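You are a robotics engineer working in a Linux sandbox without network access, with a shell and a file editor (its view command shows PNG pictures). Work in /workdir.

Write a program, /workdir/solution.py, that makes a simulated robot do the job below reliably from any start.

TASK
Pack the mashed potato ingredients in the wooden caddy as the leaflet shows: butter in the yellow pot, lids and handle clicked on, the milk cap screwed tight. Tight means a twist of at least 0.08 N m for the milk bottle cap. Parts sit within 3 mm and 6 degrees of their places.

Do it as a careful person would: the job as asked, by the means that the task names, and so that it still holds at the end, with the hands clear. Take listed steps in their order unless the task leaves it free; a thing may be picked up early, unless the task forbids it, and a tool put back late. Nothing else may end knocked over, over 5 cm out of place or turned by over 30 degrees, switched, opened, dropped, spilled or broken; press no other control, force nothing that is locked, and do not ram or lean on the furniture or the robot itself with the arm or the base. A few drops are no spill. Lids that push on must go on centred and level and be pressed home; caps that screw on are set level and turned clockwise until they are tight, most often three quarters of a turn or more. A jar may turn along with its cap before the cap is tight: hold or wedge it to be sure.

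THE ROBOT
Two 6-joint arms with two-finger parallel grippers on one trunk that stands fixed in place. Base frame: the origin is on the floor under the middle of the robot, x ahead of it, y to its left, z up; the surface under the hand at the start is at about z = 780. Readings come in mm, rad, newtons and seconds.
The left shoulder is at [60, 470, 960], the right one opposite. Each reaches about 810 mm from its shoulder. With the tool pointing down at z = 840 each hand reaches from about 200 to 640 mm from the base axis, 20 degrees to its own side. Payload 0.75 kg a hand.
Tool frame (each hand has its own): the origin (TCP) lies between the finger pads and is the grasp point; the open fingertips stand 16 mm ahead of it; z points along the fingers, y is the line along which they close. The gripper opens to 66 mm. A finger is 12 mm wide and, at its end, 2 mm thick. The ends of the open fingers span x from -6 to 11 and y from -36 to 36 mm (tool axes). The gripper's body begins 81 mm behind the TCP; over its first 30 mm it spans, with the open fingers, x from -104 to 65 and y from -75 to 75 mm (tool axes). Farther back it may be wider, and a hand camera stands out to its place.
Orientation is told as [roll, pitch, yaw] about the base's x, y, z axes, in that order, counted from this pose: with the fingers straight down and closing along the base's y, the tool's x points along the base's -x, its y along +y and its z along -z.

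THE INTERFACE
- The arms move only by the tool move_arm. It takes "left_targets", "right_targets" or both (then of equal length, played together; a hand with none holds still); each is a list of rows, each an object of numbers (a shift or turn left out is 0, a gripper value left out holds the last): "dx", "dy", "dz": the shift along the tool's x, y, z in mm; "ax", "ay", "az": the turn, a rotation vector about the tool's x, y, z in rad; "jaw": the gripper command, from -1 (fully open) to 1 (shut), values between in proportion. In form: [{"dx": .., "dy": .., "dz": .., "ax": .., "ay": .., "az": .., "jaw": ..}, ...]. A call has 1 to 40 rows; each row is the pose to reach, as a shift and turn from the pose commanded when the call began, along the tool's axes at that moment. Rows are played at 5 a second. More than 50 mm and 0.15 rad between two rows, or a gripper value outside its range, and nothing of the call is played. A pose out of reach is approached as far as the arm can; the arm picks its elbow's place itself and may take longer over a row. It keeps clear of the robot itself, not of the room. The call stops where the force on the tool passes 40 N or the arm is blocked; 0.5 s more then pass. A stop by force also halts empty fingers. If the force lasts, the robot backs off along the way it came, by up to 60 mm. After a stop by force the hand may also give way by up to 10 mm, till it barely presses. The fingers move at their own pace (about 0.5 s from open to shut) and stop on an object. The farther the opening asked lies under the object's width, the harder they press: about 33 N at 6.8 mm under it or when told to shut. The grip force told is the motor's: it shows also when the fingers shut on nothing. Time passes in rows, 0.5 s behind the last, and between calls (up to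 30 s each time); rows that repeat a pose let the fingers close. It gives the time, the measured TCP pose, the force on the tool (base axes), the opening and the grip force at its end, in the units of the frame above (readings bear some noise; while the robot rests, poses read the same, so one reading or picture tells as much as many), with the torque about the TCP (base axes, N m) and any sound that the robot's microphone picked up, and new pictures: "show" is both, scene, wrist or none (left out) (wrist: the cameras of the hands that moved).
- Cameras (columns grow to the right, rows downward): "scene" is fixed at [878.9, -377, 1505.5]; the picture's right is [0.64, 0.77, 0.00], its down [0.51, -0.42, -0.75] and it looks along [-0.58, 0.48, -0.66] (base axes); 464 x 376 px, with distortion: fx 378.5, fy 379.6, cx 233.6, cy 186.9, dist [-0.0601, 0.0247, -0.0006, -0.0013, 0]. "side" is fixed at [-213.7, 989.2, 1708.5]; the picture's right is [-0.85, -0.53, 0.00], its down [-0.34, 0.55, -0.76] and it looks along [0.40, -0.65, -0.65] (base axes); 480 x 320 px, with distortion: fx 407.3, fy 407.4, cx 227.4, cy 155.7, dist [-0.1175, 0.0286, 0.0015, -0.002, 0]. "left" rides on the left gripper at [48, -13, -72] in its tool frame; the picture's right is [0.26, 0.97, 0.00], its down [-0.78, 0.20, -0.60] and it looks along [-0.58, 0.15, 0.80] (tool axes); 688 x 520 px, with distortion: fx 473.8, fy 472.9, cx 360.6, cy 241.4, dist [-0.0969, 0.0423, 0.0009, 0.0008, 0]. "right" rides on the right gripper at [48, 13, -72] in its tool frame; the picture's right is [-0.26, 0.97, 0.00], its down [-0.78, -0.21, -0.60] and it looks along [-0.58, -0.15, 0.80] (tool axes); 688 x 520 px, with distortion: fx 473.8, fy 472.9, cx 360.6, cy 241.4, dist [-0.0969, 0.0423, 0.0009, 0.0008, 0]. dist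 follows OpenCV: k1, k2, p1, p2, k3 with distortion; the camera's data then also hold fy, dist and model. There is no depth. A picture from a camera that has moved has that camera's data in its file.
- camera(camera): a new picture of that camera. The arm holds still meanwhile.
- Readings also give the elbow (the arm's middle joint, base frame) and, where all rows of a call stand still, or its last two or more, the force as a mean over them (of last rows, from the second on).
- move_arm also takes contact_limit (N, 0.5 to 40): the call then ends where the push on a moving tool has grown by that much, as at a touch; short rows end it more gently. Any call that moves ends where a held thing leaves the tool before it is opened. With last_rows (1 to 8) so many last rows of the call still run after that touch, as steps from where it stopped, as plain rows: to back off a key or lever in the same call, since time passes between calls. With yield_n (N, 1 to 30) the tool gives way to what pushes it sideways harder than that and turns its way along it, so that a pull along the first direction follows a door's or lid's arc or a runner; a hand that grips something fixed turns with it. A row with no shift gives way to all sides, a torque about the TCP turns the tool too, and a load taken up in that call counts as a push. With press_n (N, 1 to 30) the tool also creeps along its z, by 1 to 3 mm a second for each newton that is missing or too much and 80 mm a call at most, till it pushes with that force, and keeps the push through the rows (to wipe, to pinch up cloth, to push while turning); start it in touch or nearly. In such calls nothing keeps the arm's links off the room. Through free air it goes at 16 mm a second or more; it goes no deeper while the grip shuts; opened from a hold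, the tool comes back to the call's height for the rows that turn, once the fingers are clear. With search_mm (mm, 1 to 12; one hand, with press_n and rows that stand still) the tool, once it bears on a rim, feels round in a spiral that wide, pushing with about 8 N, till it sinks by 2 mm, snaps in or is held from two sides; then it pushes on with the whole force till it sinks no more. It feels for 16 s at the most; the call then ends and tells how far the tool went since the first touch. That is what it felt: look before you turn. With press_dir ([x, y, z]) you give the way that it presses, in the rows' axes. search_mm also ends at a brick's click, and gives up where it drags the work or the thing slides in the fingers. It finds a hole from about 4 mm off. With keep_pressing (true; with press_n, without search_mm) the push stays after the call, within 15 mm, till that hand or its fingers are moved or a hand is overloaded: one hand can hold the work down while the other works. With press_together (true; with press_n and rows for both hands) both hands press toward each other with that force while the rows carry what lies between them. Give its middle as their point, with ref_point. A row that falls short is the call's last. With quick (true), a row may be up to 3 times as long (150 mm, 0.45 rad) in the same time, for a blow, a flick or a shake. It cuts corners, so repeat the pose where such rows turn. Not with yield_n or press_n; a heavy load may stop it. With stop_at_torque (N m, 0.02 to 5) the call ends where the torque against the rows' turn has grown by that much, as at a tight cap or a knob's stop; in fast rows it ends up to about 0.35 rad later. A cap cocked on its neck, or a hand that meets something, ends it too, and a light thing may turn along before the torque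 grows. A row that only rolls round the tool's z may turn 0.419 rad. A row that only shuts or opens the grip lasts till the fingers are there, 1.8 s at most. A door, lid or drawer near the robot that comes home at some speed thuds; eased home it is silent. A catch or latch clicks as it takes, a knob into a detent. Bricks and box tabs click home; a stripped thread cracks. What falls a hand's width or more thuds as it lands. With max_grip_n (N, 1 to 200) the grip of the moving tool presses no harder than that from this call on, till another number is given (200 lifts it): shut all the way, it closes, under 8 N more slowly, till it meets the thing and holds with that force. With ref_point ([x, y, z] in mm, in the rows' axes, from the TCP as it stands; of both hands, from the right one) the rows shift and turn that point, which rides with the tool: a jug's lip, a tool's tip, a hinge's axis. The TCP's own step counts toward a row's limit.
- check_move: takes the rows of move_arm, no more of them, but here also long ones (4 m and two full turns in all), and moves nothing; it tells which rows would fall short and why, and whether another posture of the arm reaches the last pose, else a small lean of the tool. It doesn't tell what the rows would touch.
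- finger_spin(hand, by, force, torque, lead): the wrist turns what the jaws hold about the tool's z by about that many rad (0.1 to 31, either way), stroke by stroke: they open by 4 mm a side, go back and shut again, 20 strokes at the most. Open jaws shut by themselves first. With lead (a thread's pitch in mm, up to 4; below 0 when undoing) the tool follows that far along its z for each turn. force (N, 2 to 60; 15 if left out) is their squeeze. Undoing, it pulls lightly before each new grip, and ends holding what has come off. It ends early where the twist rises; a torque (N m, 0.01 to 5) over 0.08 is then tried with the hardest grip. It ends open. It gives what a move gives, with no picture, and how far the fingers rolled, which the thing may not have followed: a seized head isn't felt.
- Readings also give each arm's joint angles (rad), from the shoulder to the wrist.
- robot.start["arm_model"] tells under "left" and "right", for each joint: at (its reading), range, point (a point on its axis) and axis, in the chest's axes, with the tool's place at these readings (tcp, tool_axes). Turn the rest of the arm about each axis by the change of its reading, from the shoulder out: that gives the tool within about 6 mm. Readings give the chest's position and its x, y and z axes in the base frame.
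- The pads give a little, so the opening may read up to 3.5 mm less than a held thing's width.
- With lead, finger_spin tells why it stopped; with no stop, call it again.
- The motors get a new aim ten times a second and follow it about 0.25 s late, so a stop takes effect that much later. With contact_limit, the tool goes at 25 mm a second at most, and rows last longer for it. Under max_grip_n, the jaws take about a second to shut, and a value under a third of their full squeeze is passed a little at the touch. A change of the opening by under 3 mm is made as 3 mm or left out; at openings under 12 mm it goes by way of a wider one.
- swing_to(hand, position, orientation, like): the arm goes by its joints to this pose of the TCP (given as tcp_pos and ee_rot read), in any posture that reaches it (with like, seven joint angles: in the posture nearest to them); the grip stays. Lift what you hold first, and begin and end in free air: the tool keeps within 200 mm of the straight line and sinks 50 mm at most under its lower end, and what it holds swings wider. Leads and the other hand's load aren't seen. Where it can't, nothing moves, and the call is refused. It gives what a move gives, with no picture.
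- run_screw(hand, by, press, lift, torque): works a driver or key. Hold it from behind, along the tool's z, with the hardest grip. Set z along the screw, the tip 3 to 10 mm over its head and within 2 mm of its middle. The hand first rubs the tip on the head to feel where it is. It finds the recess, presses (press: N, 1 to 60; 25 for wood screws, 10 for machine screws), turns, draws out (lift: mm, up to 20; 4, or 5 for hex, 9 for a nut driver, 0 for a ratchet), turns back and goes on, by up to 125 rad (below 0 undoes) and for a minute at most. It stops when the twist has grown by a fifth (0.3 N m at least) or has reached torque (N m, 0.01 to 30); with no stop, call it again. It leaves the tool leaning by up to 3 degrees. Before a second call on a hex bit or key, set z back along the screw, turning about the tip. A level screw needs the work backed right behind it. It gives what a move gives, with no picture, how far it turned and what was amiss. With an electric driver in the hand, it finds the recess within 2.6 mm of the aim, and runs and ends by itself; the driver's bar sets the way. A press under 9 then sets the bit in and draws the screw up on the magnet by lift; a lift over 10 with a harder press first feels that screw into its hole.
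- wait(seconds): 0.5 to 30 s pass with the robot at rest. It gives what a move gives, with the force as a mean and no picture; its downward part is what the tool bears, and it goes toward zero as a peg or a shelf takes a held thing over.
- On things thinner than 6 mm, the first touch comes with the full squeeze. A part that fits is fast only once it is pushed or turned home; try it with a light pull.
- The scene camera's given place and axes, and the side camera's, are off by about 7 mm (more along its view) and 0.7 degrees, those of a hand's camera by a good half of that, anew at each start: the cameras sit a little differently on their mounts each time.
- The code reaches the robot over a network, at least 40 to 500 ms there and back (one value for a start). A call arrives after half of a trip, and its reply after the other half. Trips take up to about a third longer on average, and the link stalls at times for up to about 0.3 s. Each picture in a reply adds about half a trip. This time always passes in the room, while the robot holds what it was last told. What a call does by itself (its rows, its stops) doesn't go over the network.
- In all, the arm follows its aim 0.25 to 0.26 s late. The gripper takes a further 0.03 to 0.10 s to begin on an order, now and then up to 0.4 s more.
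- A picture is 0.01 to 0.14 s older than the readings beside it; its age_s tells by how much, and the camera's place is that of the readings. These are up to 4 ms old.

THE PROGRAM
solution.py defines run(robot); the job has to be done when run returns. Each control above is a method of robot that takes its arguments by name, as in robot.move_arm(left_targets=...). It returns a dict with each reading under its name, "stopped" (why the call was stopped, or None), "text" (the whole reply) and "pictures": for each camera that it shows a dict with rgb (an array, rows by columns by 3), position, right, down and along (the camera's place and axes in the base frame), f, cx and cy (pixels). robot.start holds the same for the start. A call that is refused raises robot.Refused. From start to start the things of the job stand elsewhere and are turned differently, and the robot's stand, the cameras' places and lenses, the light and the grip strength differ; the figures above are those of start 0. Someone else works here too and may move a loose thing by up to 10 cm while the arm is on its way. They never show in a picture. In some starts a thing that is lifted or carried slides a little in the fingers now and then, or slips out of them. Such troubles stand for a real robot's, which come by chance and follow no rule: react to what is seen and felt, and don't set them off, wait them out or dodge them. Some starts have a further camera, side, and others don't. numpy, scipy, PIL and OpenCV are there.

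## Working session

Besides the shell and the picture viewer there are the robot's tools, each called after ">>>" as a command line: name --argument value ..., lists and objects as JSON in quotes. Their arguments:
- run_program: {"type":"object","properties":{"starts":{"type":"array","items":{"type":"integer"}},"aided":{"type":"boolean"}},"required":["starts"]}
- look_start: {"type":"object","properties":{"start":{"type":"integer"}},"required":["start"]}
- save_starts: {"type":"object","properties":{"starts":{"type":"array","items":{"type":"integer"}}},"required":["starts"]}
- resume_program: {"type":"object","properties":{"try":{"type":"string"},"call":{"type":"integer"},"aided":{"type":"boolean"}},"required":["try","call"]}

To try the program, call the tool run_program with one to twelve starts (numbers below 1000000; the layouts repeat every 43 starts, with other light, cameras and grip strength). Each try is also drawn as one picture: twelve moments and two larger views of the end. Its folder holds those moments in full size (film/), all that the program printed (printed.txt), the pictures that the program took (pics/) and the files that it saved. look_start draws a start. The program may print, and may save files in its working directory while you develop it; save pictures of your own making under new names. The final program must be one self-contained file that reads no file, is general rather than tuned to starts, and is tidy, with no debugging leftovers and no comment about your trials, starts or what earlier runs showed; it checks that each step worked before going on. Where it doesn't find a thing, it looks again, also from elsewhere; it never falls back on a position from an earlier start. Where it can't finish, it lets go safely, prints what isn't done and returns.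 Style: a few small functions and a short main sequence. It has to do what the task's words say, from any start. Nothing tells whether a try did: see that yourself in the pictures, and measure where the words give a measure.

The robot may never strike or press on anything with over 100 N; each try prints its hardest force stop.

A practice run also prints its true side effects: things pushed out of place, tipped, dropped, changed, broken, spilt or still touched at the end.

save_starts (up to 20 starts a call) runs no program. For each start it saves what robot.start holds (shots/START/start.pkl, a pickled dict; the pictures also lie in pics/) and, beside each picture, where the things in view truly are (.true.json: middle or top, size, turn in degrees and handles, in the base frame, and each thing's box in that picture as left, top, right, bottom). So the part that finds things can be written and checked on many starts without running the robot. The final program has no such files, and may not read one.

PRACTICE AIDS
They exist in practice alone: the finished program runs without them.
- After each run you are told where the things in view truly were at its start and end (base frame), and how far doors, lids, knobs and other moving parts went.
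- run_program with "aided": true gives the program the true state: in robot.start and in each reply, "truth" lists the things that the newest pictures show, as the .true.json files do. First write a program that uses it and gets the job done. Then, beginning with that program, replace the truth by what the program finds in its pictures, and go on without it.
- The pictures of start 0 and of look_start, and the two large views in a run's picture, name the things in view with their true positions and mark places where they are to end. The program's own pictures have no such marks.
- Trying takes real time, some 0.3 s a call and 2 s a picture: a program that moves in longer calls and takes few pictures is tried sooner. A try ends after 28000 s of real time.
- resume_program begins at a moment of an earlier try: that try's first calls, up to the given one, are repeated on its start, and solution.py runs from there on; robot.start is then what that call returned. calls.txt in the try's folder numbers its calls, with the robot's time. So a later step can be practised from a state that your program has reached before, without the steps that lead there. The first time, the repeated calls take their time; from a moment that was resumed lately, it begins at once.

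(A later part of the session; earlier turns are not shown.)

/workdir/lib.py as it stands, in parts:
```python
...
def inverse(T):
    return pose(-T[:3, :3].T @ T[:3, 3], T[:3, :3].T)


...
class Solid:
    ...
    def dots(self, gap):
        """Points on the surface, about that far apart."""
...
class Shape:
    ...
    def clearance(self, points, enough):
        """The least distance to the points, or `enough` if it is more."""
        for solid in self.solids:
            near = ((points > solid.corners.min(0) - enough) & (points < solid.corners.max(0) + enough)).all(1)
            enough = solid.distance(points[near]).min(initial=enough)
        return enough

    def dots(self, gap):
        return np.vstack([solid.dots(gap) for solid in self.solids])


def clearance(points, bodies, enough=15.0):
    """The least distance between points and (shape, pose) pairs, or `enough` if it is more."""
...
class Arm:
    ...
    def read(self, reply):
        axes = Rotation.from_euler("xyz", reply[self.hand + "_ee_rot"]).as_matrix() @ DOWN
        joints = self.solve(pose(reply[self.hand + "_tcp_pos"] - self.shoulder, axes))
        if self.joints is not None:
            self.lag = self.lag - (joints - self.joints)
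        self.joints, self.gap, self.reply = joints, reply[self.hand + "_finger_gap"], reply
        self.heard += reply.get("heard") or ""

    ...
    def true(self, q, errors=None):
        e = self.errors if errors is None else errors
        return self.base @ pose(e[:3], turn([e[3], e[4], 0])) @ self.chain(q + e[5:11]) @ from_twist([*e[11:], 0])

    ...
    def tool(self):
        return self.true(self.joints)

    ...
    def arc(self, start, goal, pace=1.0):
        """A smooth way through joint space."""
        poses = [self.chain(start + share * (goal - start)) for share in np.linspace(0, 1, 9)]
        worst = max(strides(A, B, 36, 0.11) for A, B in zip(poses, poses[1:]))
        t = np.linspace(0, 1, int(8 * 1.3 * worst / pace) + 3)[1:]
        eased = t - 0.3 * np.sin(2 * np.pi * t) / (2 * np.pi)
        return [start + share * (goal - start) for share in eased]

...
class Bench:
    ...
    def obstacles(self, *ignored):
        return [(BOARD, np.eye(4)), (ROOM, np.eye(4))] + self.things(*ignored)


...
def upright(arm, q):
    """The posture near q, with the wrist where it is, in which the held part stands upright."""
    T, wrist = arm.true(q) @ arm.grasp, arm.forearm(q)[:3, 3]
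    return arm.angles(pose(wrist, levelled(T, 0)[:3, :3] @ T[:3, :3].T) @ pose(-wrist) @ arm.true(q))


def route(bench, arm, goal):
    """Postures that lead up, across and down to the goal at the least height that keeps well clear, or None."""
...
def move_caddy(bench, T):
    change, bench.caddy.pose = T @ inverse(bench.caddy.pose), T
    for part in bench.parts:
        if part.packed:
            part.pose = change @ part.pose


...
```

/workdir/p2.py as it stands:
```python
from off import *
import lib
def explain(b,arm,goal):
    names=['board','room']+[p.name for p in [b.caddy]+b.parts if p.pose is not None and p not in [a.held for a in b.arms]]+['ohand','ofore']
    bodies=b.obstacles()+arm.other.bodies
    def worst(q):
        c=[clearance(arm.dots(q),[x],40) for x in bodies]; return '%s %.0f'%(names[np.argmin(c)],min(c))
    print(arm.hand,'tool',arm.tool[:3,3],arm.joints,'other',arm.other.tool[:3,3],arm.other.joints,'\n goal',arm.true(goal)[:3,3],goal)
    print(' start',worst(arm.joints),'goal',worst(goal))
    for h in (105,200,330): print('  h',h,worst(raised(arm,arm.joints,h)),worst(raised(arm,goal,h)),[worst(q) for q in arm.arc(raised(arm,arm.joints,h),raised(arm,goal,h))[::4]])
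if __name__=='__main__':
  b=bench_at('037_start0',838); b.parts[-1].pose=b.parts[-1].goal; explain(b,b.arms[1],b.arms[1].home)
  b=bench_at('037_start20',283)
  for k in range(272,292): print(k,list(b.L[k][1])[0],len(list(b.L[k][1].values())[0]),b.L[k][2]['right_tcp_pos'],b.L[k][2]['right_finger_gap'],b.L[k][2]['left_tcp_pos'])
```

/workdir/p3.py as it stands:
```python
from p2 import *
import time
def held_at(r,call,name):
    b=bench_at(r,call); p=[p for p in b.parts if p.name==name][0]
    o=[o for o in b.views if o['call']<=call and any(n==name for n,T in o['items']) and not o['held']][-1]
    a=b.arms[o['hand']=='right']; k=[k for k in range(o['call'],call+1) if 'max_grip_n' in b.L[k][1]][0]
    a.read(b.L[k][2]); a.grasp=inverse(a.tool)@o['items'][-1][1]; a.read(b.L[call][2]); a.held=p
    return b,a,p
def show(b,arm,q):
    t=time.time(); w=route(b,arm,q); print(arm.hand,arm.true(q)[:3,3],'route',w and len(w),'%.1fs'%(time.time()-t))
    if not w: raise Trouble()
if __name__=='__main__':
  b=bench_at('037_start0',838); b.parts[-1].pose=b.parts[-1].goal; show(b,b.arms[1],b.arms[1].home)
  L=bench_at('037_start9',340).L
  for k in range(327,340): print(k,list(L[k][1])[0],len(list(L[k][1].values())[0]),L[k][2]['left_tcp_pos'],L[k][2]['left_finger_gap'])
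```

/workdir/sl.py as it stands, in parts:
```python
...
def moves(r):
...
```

```bash
cd /workdir && cat > q2.py <<'E'
from sl import *
M=[m for s in (0,3,9,13,16,18,20,25) for m in moves('040_start%d'%s)]
for j in (1,2,4):
  S=[m for m in M if abs(m['way'][j])>.9 and abs(m['pway'][j])>.9 and m['n']<16 and m['F']<8 and m['way'][j]*m['pway'][j]<0]
  e=np.array([(m['q']-m['goal'])[j]*np.sign(m['way'][j])*1000 for m in S]); r=np.array([m['r'] for m in S]); q=np.array([m['q'] for m in S])
  d=np.array([abs(m['goal']-m['q0'])[j]*1000 for m in S])
  for name,F in (('r',[r/100]),('sin',[np.sin(q[:,1])]),('sin2',[np.sin(q[:,1]),np.sin(q[:,1]+q[:,2])]),('sin+r',[np.sin(q[:,1]),r/100])):
    A=np.c_[np.ones(len(e)),np.array(F).T]; w=np.ones(len(e))
    for _ in range(5):
        x=np.linalg.lstsq(A*w[:,None],e*w,rcond=None)[0]; res=e-A@x; w=1/np.sqrt(1+(res/8)**2)
    print(j+1,name,len(e),x,'mad %.2f -> %.2f'%(np.median(abs(e)),np.median(abs(res))))
  print([ (lo,round(np.median(e[(d>lo)&(d<hi)]),1),round(np.std(e[(d>lo)&(d<hi)]),1)) for lo,hi in((0,4),(4,8),(8,16),(16,50),(50,1000))])
E
python3 q2.py; cat > q3.py <<'E'
from p3 import *
b,a,p=held_at('040_start0',222,'yellow pot')
o=[o for o in b.views if o['call']==222][0]; a.grasp=inverse(a.tool)@dict(o['items'])['yellow pot']; move_caddy(b,dict(o['items'])['caddy'])
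here=a.joints; a.read(b.L[220][2]); start=a.joints; a.read(b.L[222][2])
explain(b,a,start)
names=['board','room']+[p.name for p in [b.caddy]+b.parts if p.pose is not None and p is not a.held]+['ohand','ofore']
bodies=b.obstacles()+a.other.bodies
print((a.true(start)@a.grasp)[2,2],(a.tool@a.grasp)[2,2])
for q in a.arc(here,start):
    u=upright(a,q); c=[clearance(a.dots(u),[x],25) for x in bodies]; print(a.true(u)[:3,3],a.true(q)[:3,3],names[np.argmin(c)],min(c))
print(route(b,a,start))
E
python3 q3.py
```

```text
2 r 1241 [21.56 -3.99] mad 4.04 -> 3.12
2 sin 1241 [ 13.77 -19.53] mad 4.04 -> 2.78
2 sin2 1241 [  9.4  -20.75   5.64] mad 4.04 -> 2.81
2 sin+r 1241 [ 14.64 -18.09  -0.35] mad 4.04 -> 2.75
[(0, np.float64(0.3), np.float64(4.6)), (4, np.float64(-0.3), np.float64(6.0)), (8, np.float64(-2.1), np.float64(6.6)), (16, np.float64(-1.6), np.float64(6.3)), (50, np.float64(3.7), np.float64(8.6))]
3 r 1394 [-5.24  1.01] mad 3.74 -> 3.58
3 sin 1394 [-2.6   3.85] mad 3.74 -> 3.56
3 sin2 1394 [-9.03  2.06  8.33] mad 3.74 -> 3.57
3 sin+r 1394 [-5.9  -1.82  1.37] mad 3.74 -> 3.57
[(0, np.float64(0.3), np.float64(4.8)), (4, np.float64(0.1), np.float64(5.2)), (8, np.float64(1.5), np.float64(7.3)), (16, np.float64(-2.0), np.float64(5.8)), (50, np.float64(-0.4), np.float64(7.1))]
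5 r 1356 [-2.4   0.65] mad 3.36 -> 3.33
5 sin 1356 [-0.5   2.16] mad 3.36 -> 3.41
5 sin2 1356 [-5.52  1.15  6.15] mad 3.36 -> 3.28
5 sin+r 1356 [-3.48 -2.6   1.19] mad 3.36 -> 3.33
[(0, np.float64(1.1), np.float64(4.9)), (4, np.float64(2.3), np.float64(4.6)), (8, np.float64(2.4), np.float64(5.8)), (16, np.float64(0.3), np.float64(5.8)), (50, np.float64(-0.5), np.float64(5.2))]
left tool [-16.4    3.01 133.7 ] [-0.97  0.47  1.46 -0.05  1.13  0.07] other [ -59.54 -566.27  320.75] [-0.   -0.32  1.69  0.01  1.77 -0.  ] 
 goal [ 33.93   0.89 107.28] [-0.88  0.61  1.35 -0.06  1.11  0.17]
 start right short divider 33 goal left short divider 8
  h 105 right short divider 33 left short divider 8 ['right short divider 28']
  h 200 board 40 board 40 ['board 40']
  h 330 board 40 board 40 ['board 40']
0.9996158518994986 0.9995698613875855
[ -7.06  -3.82 129.1 ] [ -6.33   1.89 128.71] board 25
[  8.38  -4.78 121.45] [  8.61   0.88 121.04] right short divider 21.39616945241523
[ 23.9   -4.95 113.41] [ 23.66   0.62 112.98] right short divider 13.31846139347023
[ 34.47  -4.6  107.73] [ 33.93   0.89 107.28] right short divider 7.632829702046131
None
```

```bash
cd /workdir; ls; wc -l src/*.py devlog.py t_c.py t_d.py; cat build.sh; cat devlog.py; cat t_c.py; cat t_d.py
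```

```text
__pycache__
an2.py
an3.py
ba.py
ba009.pkl
bu.py
build.sh
ca.py
cad.py
cad0.pkl
cad1.pkl
ck.py
cl.py
col.py
cov.py
devlog.py
dv.py
e1.py
e2.py
e_.py
eng.py
explore.py
fi.py
fing.pkl
fing.py
fing2.py
fr.py
id.py
kerr.pkl
kerr.py
kfit.py
kin0.py
lg.sh
lib.py
loadlog.py
m1.py
m2.py
m3.py
mem.log
mont.py
off.py
p2.py
p3.py
p4.py
p5.py
pics
pl.py
plot.py
q1.py
q2.py
q3.py
rc.py
rp.py
runs
s1.py
s2.py
seg.sh
shots
sl.py
solution.py
src
start0
t_a.py
t_b.py
t_c.py
t_d.py
t_e.py
t_h.py
t_id.py
t_k.py
t_survey.py
t_tmp.py
t_trim.py
tr.py
tri.py
v
z1.py
  232 src/a_geom.py
  206 src/b_model.py
  196 src/c_view.py
  208 src/d_arm.py
  181 src/e_find.py
  165 src/f_move.py
   58 src/g_survey.py
   90 src/h_grip.py
  167 src/i_carry.py
  184 src/j_fit.py
  139 src/k_pack.py
  141 devlog.py
   16 t_c.py
   67 t_d.py
 2050 total
#!/bin/bash
cd /workdir
if [ -n "$1" ]; then cat src/*.py devlog.py "$@" > solution.py; else cat src/*.py > solution.py; fi
cat src/*.py > lib.py
python3 -m py_compile solution.py && wc -l solution.py
import pickle, time, resource, numpy as np
class Logged:
    def __init__(s,robot):
        s._r=robot; s.Refused=robot.Refused; s.start=robot.start; s._f=open('log.pkl','wb'); s._put("start",{},robot.start); s.n=0; s.n0=0; s.waited=0; s.t0=time.time(); s.limit=globals().get("WALL",3600); s.start0=robot.start
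    def _put(s,name,kw,o):
        d={k:v for k,v in o.items() if k!='pictures'}
        d['pictures']={c:{**{k:v for k,v in p.items() if k!='rgb'},'sig':p['rgb'][::40,::40].copy()} for c,p in o.get('pictures',{}).items()}
        pickle.dump((name,kw,d),s._f); s._f.flush()
    def note(s,**kw):
        pickle.dump(('note',kw,{}),s._f); s._f.flush()
    def __getattr__(s,name):
        f=getattr(s._r,name)
        def call(**kw):
            t=time.time(); o=f(**kw); o['wall']=time.time()-t; s.waited+=o['wall']; s.n+=1; s._put(name,kw,o)
            if time.time()-s.t0>s.limit: raise KeyboardInterrupt('wall limit')
            return o
        return call


class Light:
    def __init__(s, v):
        for k in ('pose', 'mount', 'gap', 'quality', 'items'):
            if hasattr(v, k): setattr(s, k, getattr(v, k))


def dev_start(robot):
    np.set_printoptions(suppress=True, precision=2, linewidth=200)
    robot = Logged(robot); snap = Arm.snap; robot.views = []
    def keep(arm):
        if robot.views:
            for k, (w, d) in enumerate(robot.views[:-3]):
                if isinstance(w, View): robot.views[k] = (Light(w), d)
        v = snap(arm); robot.views.append((v, dict(hand=arm.hand, q=arm.joints, call=robot.n, tag=getattr(robot, 'tag', None) if 'tag' in robot.__dict__ else None, tool=arm.tool, held=arm.held and arm.held.name, grasp=arm.grasp))); return v
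    Arm.snap = keep
    return robot


def dev_end(robot, bench):
    print('wall %.0f waited %.0f cpu %.0f MB %.0f calls %d' % (time.time() - robot.t0, robot.waited, time.process_time(), resource.getrusage(0).ru_maxrss / 1e3, robot.n))
    out = [dict(d, pose=v.pose, mount=v.mount, gap=v.gap, quality=getattr(v, "quality", None), items=getattr(v, "items", [])) for v, d in robot.views]
    pickle.dump((out, [(a.base, a.errors, a.mount, a.sightings) for a in bench.arms]), open('views.pkl', 'wb'))


def save(robot, bench, label):
    P = bench.parts
    bench.extra = bench.caddy.pose, [p.packed for p in P], 0
    state = dict(start={k: v for k, v in robot.start0.items()}, parts=[p.pose for p in P], extra=getattr(bench, 'extra', None),
                 arms=[{k: (P.index(v) if k == 'held' and v else v) for k, v in vars(a).items() if k not in ('robot', 'reply', 'other', 'view')} for a in bench.arms])
    pickle.dump(state, open('ck_%s_%d.pkl' % (label.replace(' ', '_'), robot.n + robot.n0), 'wb'))


def restore(robot, run, call):
    import glob
    state = pickle.load(open(glob.glob('/workdir/runs/%s*/ck_*_%d.pkl' % (run, call))[0], 'rb'))
    now, robot.start = robot.start, state['start']
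    robot.start0, robot.n0 = state['start'], call
    bench = Bench(robot)
    for p, T in zip(bench.parts, state['parts']): p.pose = T
    for a, d in zip(bench.arms, state['arms']):
        d.pop('play', 0); d.pop('heard', 0); vars(a).update(d); a.held = None if d['held'] is None else bench.parts[d['held']]
        if a.hand + '_tcp_pos' in now: a.read(now)
    if state['extra']:
        bench.caddy.pose, packed, _ = state['extra']
        for p, k in zip(bench.parts, packed): p.packed = k
    if abs(np.linalg.svd(bench.caddy.pose[:3, :3])[1] - 1).max() > 1e-9:
        bench.caddy.pose = levelled(bench.caddy.pose, 0)
        for p in bench.parts:
            if p.packed: p.pose = p.goal
    for a in bench.arms: a.view.mount = a.mount
    return bench


def truth_of(reply, origin):
    return {t['name']: (np.array(t['centre']) - origin, t['tilt'], t['yaw']) for t in reply.get('truth', [])}


def state(arm, goal, label=''):
    r = arm.reply; h = arm.hand
    print('   %-8s' % label, np.round(to_twist(inverse(goal) @ arm.tool @ arm.grasp) * [1, 1, 1, 57, 57, 57], 1), 'F', np.round(r[h + '_force']), 'gap %.1f' % arm.gap, ' '.join(l for l in r['text'].split('\n') if not l.startswith(('left', 'right', 'time', 'chest', 'truth')))[:200])


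def log_moves(robot):
    play = Arm.play; robot.moves = []
    def logged(arm, path, *a, **k):
        start, lag = arm.joints, arm.lag
        ok = play(arm, path, *a, **k)
        robot.moves.append((arm.hand, start, lag, np.array(path), arm.joints, k, arm.held and arm.held.name, arm.reply['time']))
        pickle.dump(robot.moves, open('moves.pkl', 'wb'))
        return ok
    Arm.play = logged


def true_of(arm, name, origin):
    return [(np.array(t['centre']) - origin, t['tilt'], t['yaw']) for t in arm.reply.get('truth', []) if t['name'] == name]


DEG = np.array([1, 1, 1, 57.3, 57.3, 57.3])


def fmt(v):
    return '[' + ' '.join('%.1f' % x for x in v) + ']'


def note(view, label, part, fit, guess=None):
    guess = part.pose if guess is None else guess
    if label: print('    %s %s q%.2f n%d' % (label, part.name, fit.quality, fit.count), fmt(to_twist(inverse(pose(guess[:3, 3])) @ fit.pose @ inverse(pose(axes=guess[:3, :3]))) * DEG))
    view.items = getattr(view, 'items', []) + [(part.name, fit.pose)]


def extra(arm):
    r = arm.reply
    return ' | '.join(l for l in r['text'].split('\n') if not l.startswith(('left_', 'right_', 'left joints', 'right joints', 'time', 'chest', 'truth')))[:250]


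def tell(label, twist, arm):
    print('   ', label, fmt(np.array(twist) * DEG), 'F', fmt(arm.reply[arm.hand + '_force']), 'gap %.1f' % arm.gap, extra(arm))


def at(label, arm, goal):
    T = arm.tool @ arm.grasp
    tell(label, to_twist(inverse(pose(goal[:3, 3])) @ T @ inverse(pose(axes=levelled(T, 0)[:3, :3]))), arm)


TRUE_NAMES = {'yellow pot': 'butter pot', 'green pot': 'celery leaves pot', 'blue pot': 'cream cheese pot', 'purple pot': 'garlic pot', 'butter': 'butter cube', 'milk bottle': 'small milk bottle', 'milk cap': 'milk bottle cap', 'salt': 'salt shaker', 'pepper': 'pepper shaker'}


def truth(bench, part):
    T = bench.arms[0].reply.get('truth', [])
    L = [t for t in T if t['name'] == 'long divider']
    name = TRUE_NAMES.get(part.name, part.name.replace(' lid', ' pot lid'))
    for t in T:
        if t['name'] == name and L:
            a = np.radians((L[0]['yaw'] + 180) % 180 - 90)
            c = turn(-a * Z) @ (np.array(t['centre']) - L[0]['centre'])
            print('    TRUE', part.name, fmt([c[0], c[1], t['foot_top_z'][0] - 792, t['foot_top_z'][1] - 792]), 'tilt', t['tilt'])


def yaws(arm):
    r = arm.call([{}], show='scene')
    T = {t['name']: t for t in r.get('truth', [])}
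    print('     ', *['%s %s z%s yaw %s tilt %s;' % (n[-6:], T[n]['centre'][:2], T[n]['foot_top_z'][0] - 792, T[n]['yaw'], T[n]['tilt']) for n in ('small milk bottle', 'milk bottle cap') if n in T])


WALL = 5400
real_run, real_pack = run, pack


def run(robot):
    global pack, Bench
    robot = dev_start(robot); bench = Bench(robot); Bench = lambda robot: bench
    def pack(bench, part):
        if not part.packed: save(robot, bench, part.name)
        real_pack(bench, part)
    try:
        real_run(robot)
    finally:
        dev_end(robot, bench)


CK = '037_start3', 72, 1
GROW = (0.35 + 0.65 * SHARES) * SWAY


def v1(part, near, far, roll=0.08):
    middle = (near + far) / 2
    if not part.slots[0] and middle > 35:
        return (0, 0, 41, 0, 41), (0, 0, 28, 0, 29), SWAY * (1.2, 2.5, 0, 2.5, 0), 0
    if near > 21:
        return (-1, 0, 25, 0, 30), (1, 0, 12, 0, 26), GROW * (0, 7, 0, 0, 0), roll
    if far > 21:
        return (1.5, 0, min(near, 16), 0, min(far, 26)), (1.5, 0, 12, 0, 9), GROW * (0, 0, 0, 9, 0), roll * 0.7
    return (0, 0, near, 0, far), (0, 0, -6, 0, -6), SWAY * (0, 2, 0, 2, 0), 0


def v2(part, near, far, roll=0.06):
    middle = (near + far) / 2
    if not part.slots[0] and middle > 35:
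        return (0, 0, 41, 0, 41), (0, 0, 26, 0, 27), SWAY * (1.2, 2.5, 0, 2.5, 0), 0
    if near > 21 or far > 21:
        C = (0.35 + 0.65 * SHARES) * np.cos(7 * np.pi * SHARES)
        return (0, 0, min(near, 26), 0, min(far, 28)), (0, 0, 7, 0, 7), GROW * (0, 6, 0, 6, 0) + C * (2, 2, 0, -2, 0), roll
    return (0, 0, near, 0, far), (0, 0, -6, 0, -6), SWAY * (0, 2, 0, 2, 0), 0


VARIANTS = {'v1': v1, 'v1flat': partial(v1, roll=0), 'v2': v2}


def trial(bench, arm, part, move):
    out = []
    for attempt in range(9):
        if not watch(bench, arm, arm.other):
            observe(bench, arm.other, part, 0.6 * np.cos(2 * attempt)); out.append('?')
            continue
        goal = min(spins(part.goal, np.pi), key=lambda T: T[:3, 0] @ (T - arm.base)[:3, 3])
        now = inverse(goal) @ arm.tool @ arm.grasp
        flip = pose(axes=turn(np.pi * (now[0, 0] < 0) * Z))
        ends = apply(now @ flip, np.outer([part.half, -part.half], X))
        out.append('(%.0f|%.0f,%.0f|%.0f,%.0f)' % (ends[0, 0] - part.half, *ends[0, 1:], *ends[1, 1:]))
        if ends[:, 2].max() < 5:
            break
        start, end, wander, roll = move(part, *ends[:, 2])
        rub(arm, lambda *numbers: goal @ askew(part, *numbers) @ pose(axes=turn(roll * X)) @ flip, start, end, wander)
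    return out, goal @ flip


def run(robot):
    robot = dev_start(robot); bench = restore(robot, *CK[:2]); part = bench.parts[CK[2]]
    try:
        carry, direct = plan(bench, part)
        arm = take(bench, part, carry); lift_to(bench, arm, carry.end); observe(bench, arm.other, part, 0)
        g0 = None
        for k in range(12):
            name = list(VARIANTS)[k % len(VARIANTS)]
            c0 = bench.caddy.pose
            out, goal = trial(bench, arm, part, VARIANTS[name])
            g0 = arm.grasp if g0 is None else g0
            print('RES', name, len(out) - 1, ' '.join(out), 'drift', fmt((to_twist(inverse(c0) @ bench.caddy.pose) * DEG)[[0, 1, 5]]), 'pivot', fmt((to_twist(inverse(g0) @ arm.grasp) * DEG)[[0, 2, 4]]))
            drift = levelled(bench.caddy.pose, 0)
            if strides(np.eye(4), drift, 8, 0.06) > 1:
                arm.reach(inverse(drift) @ arm.tool, 2); move_caddy(bench, np.eye(4)); watch(bench, arm, arm.other)
                goal = inverse(drift) @ goal; goal = bench.caddy.pose @ goal
            bring(arm, goal, 50)
    finally:
        dev_end(robot, bench)
```

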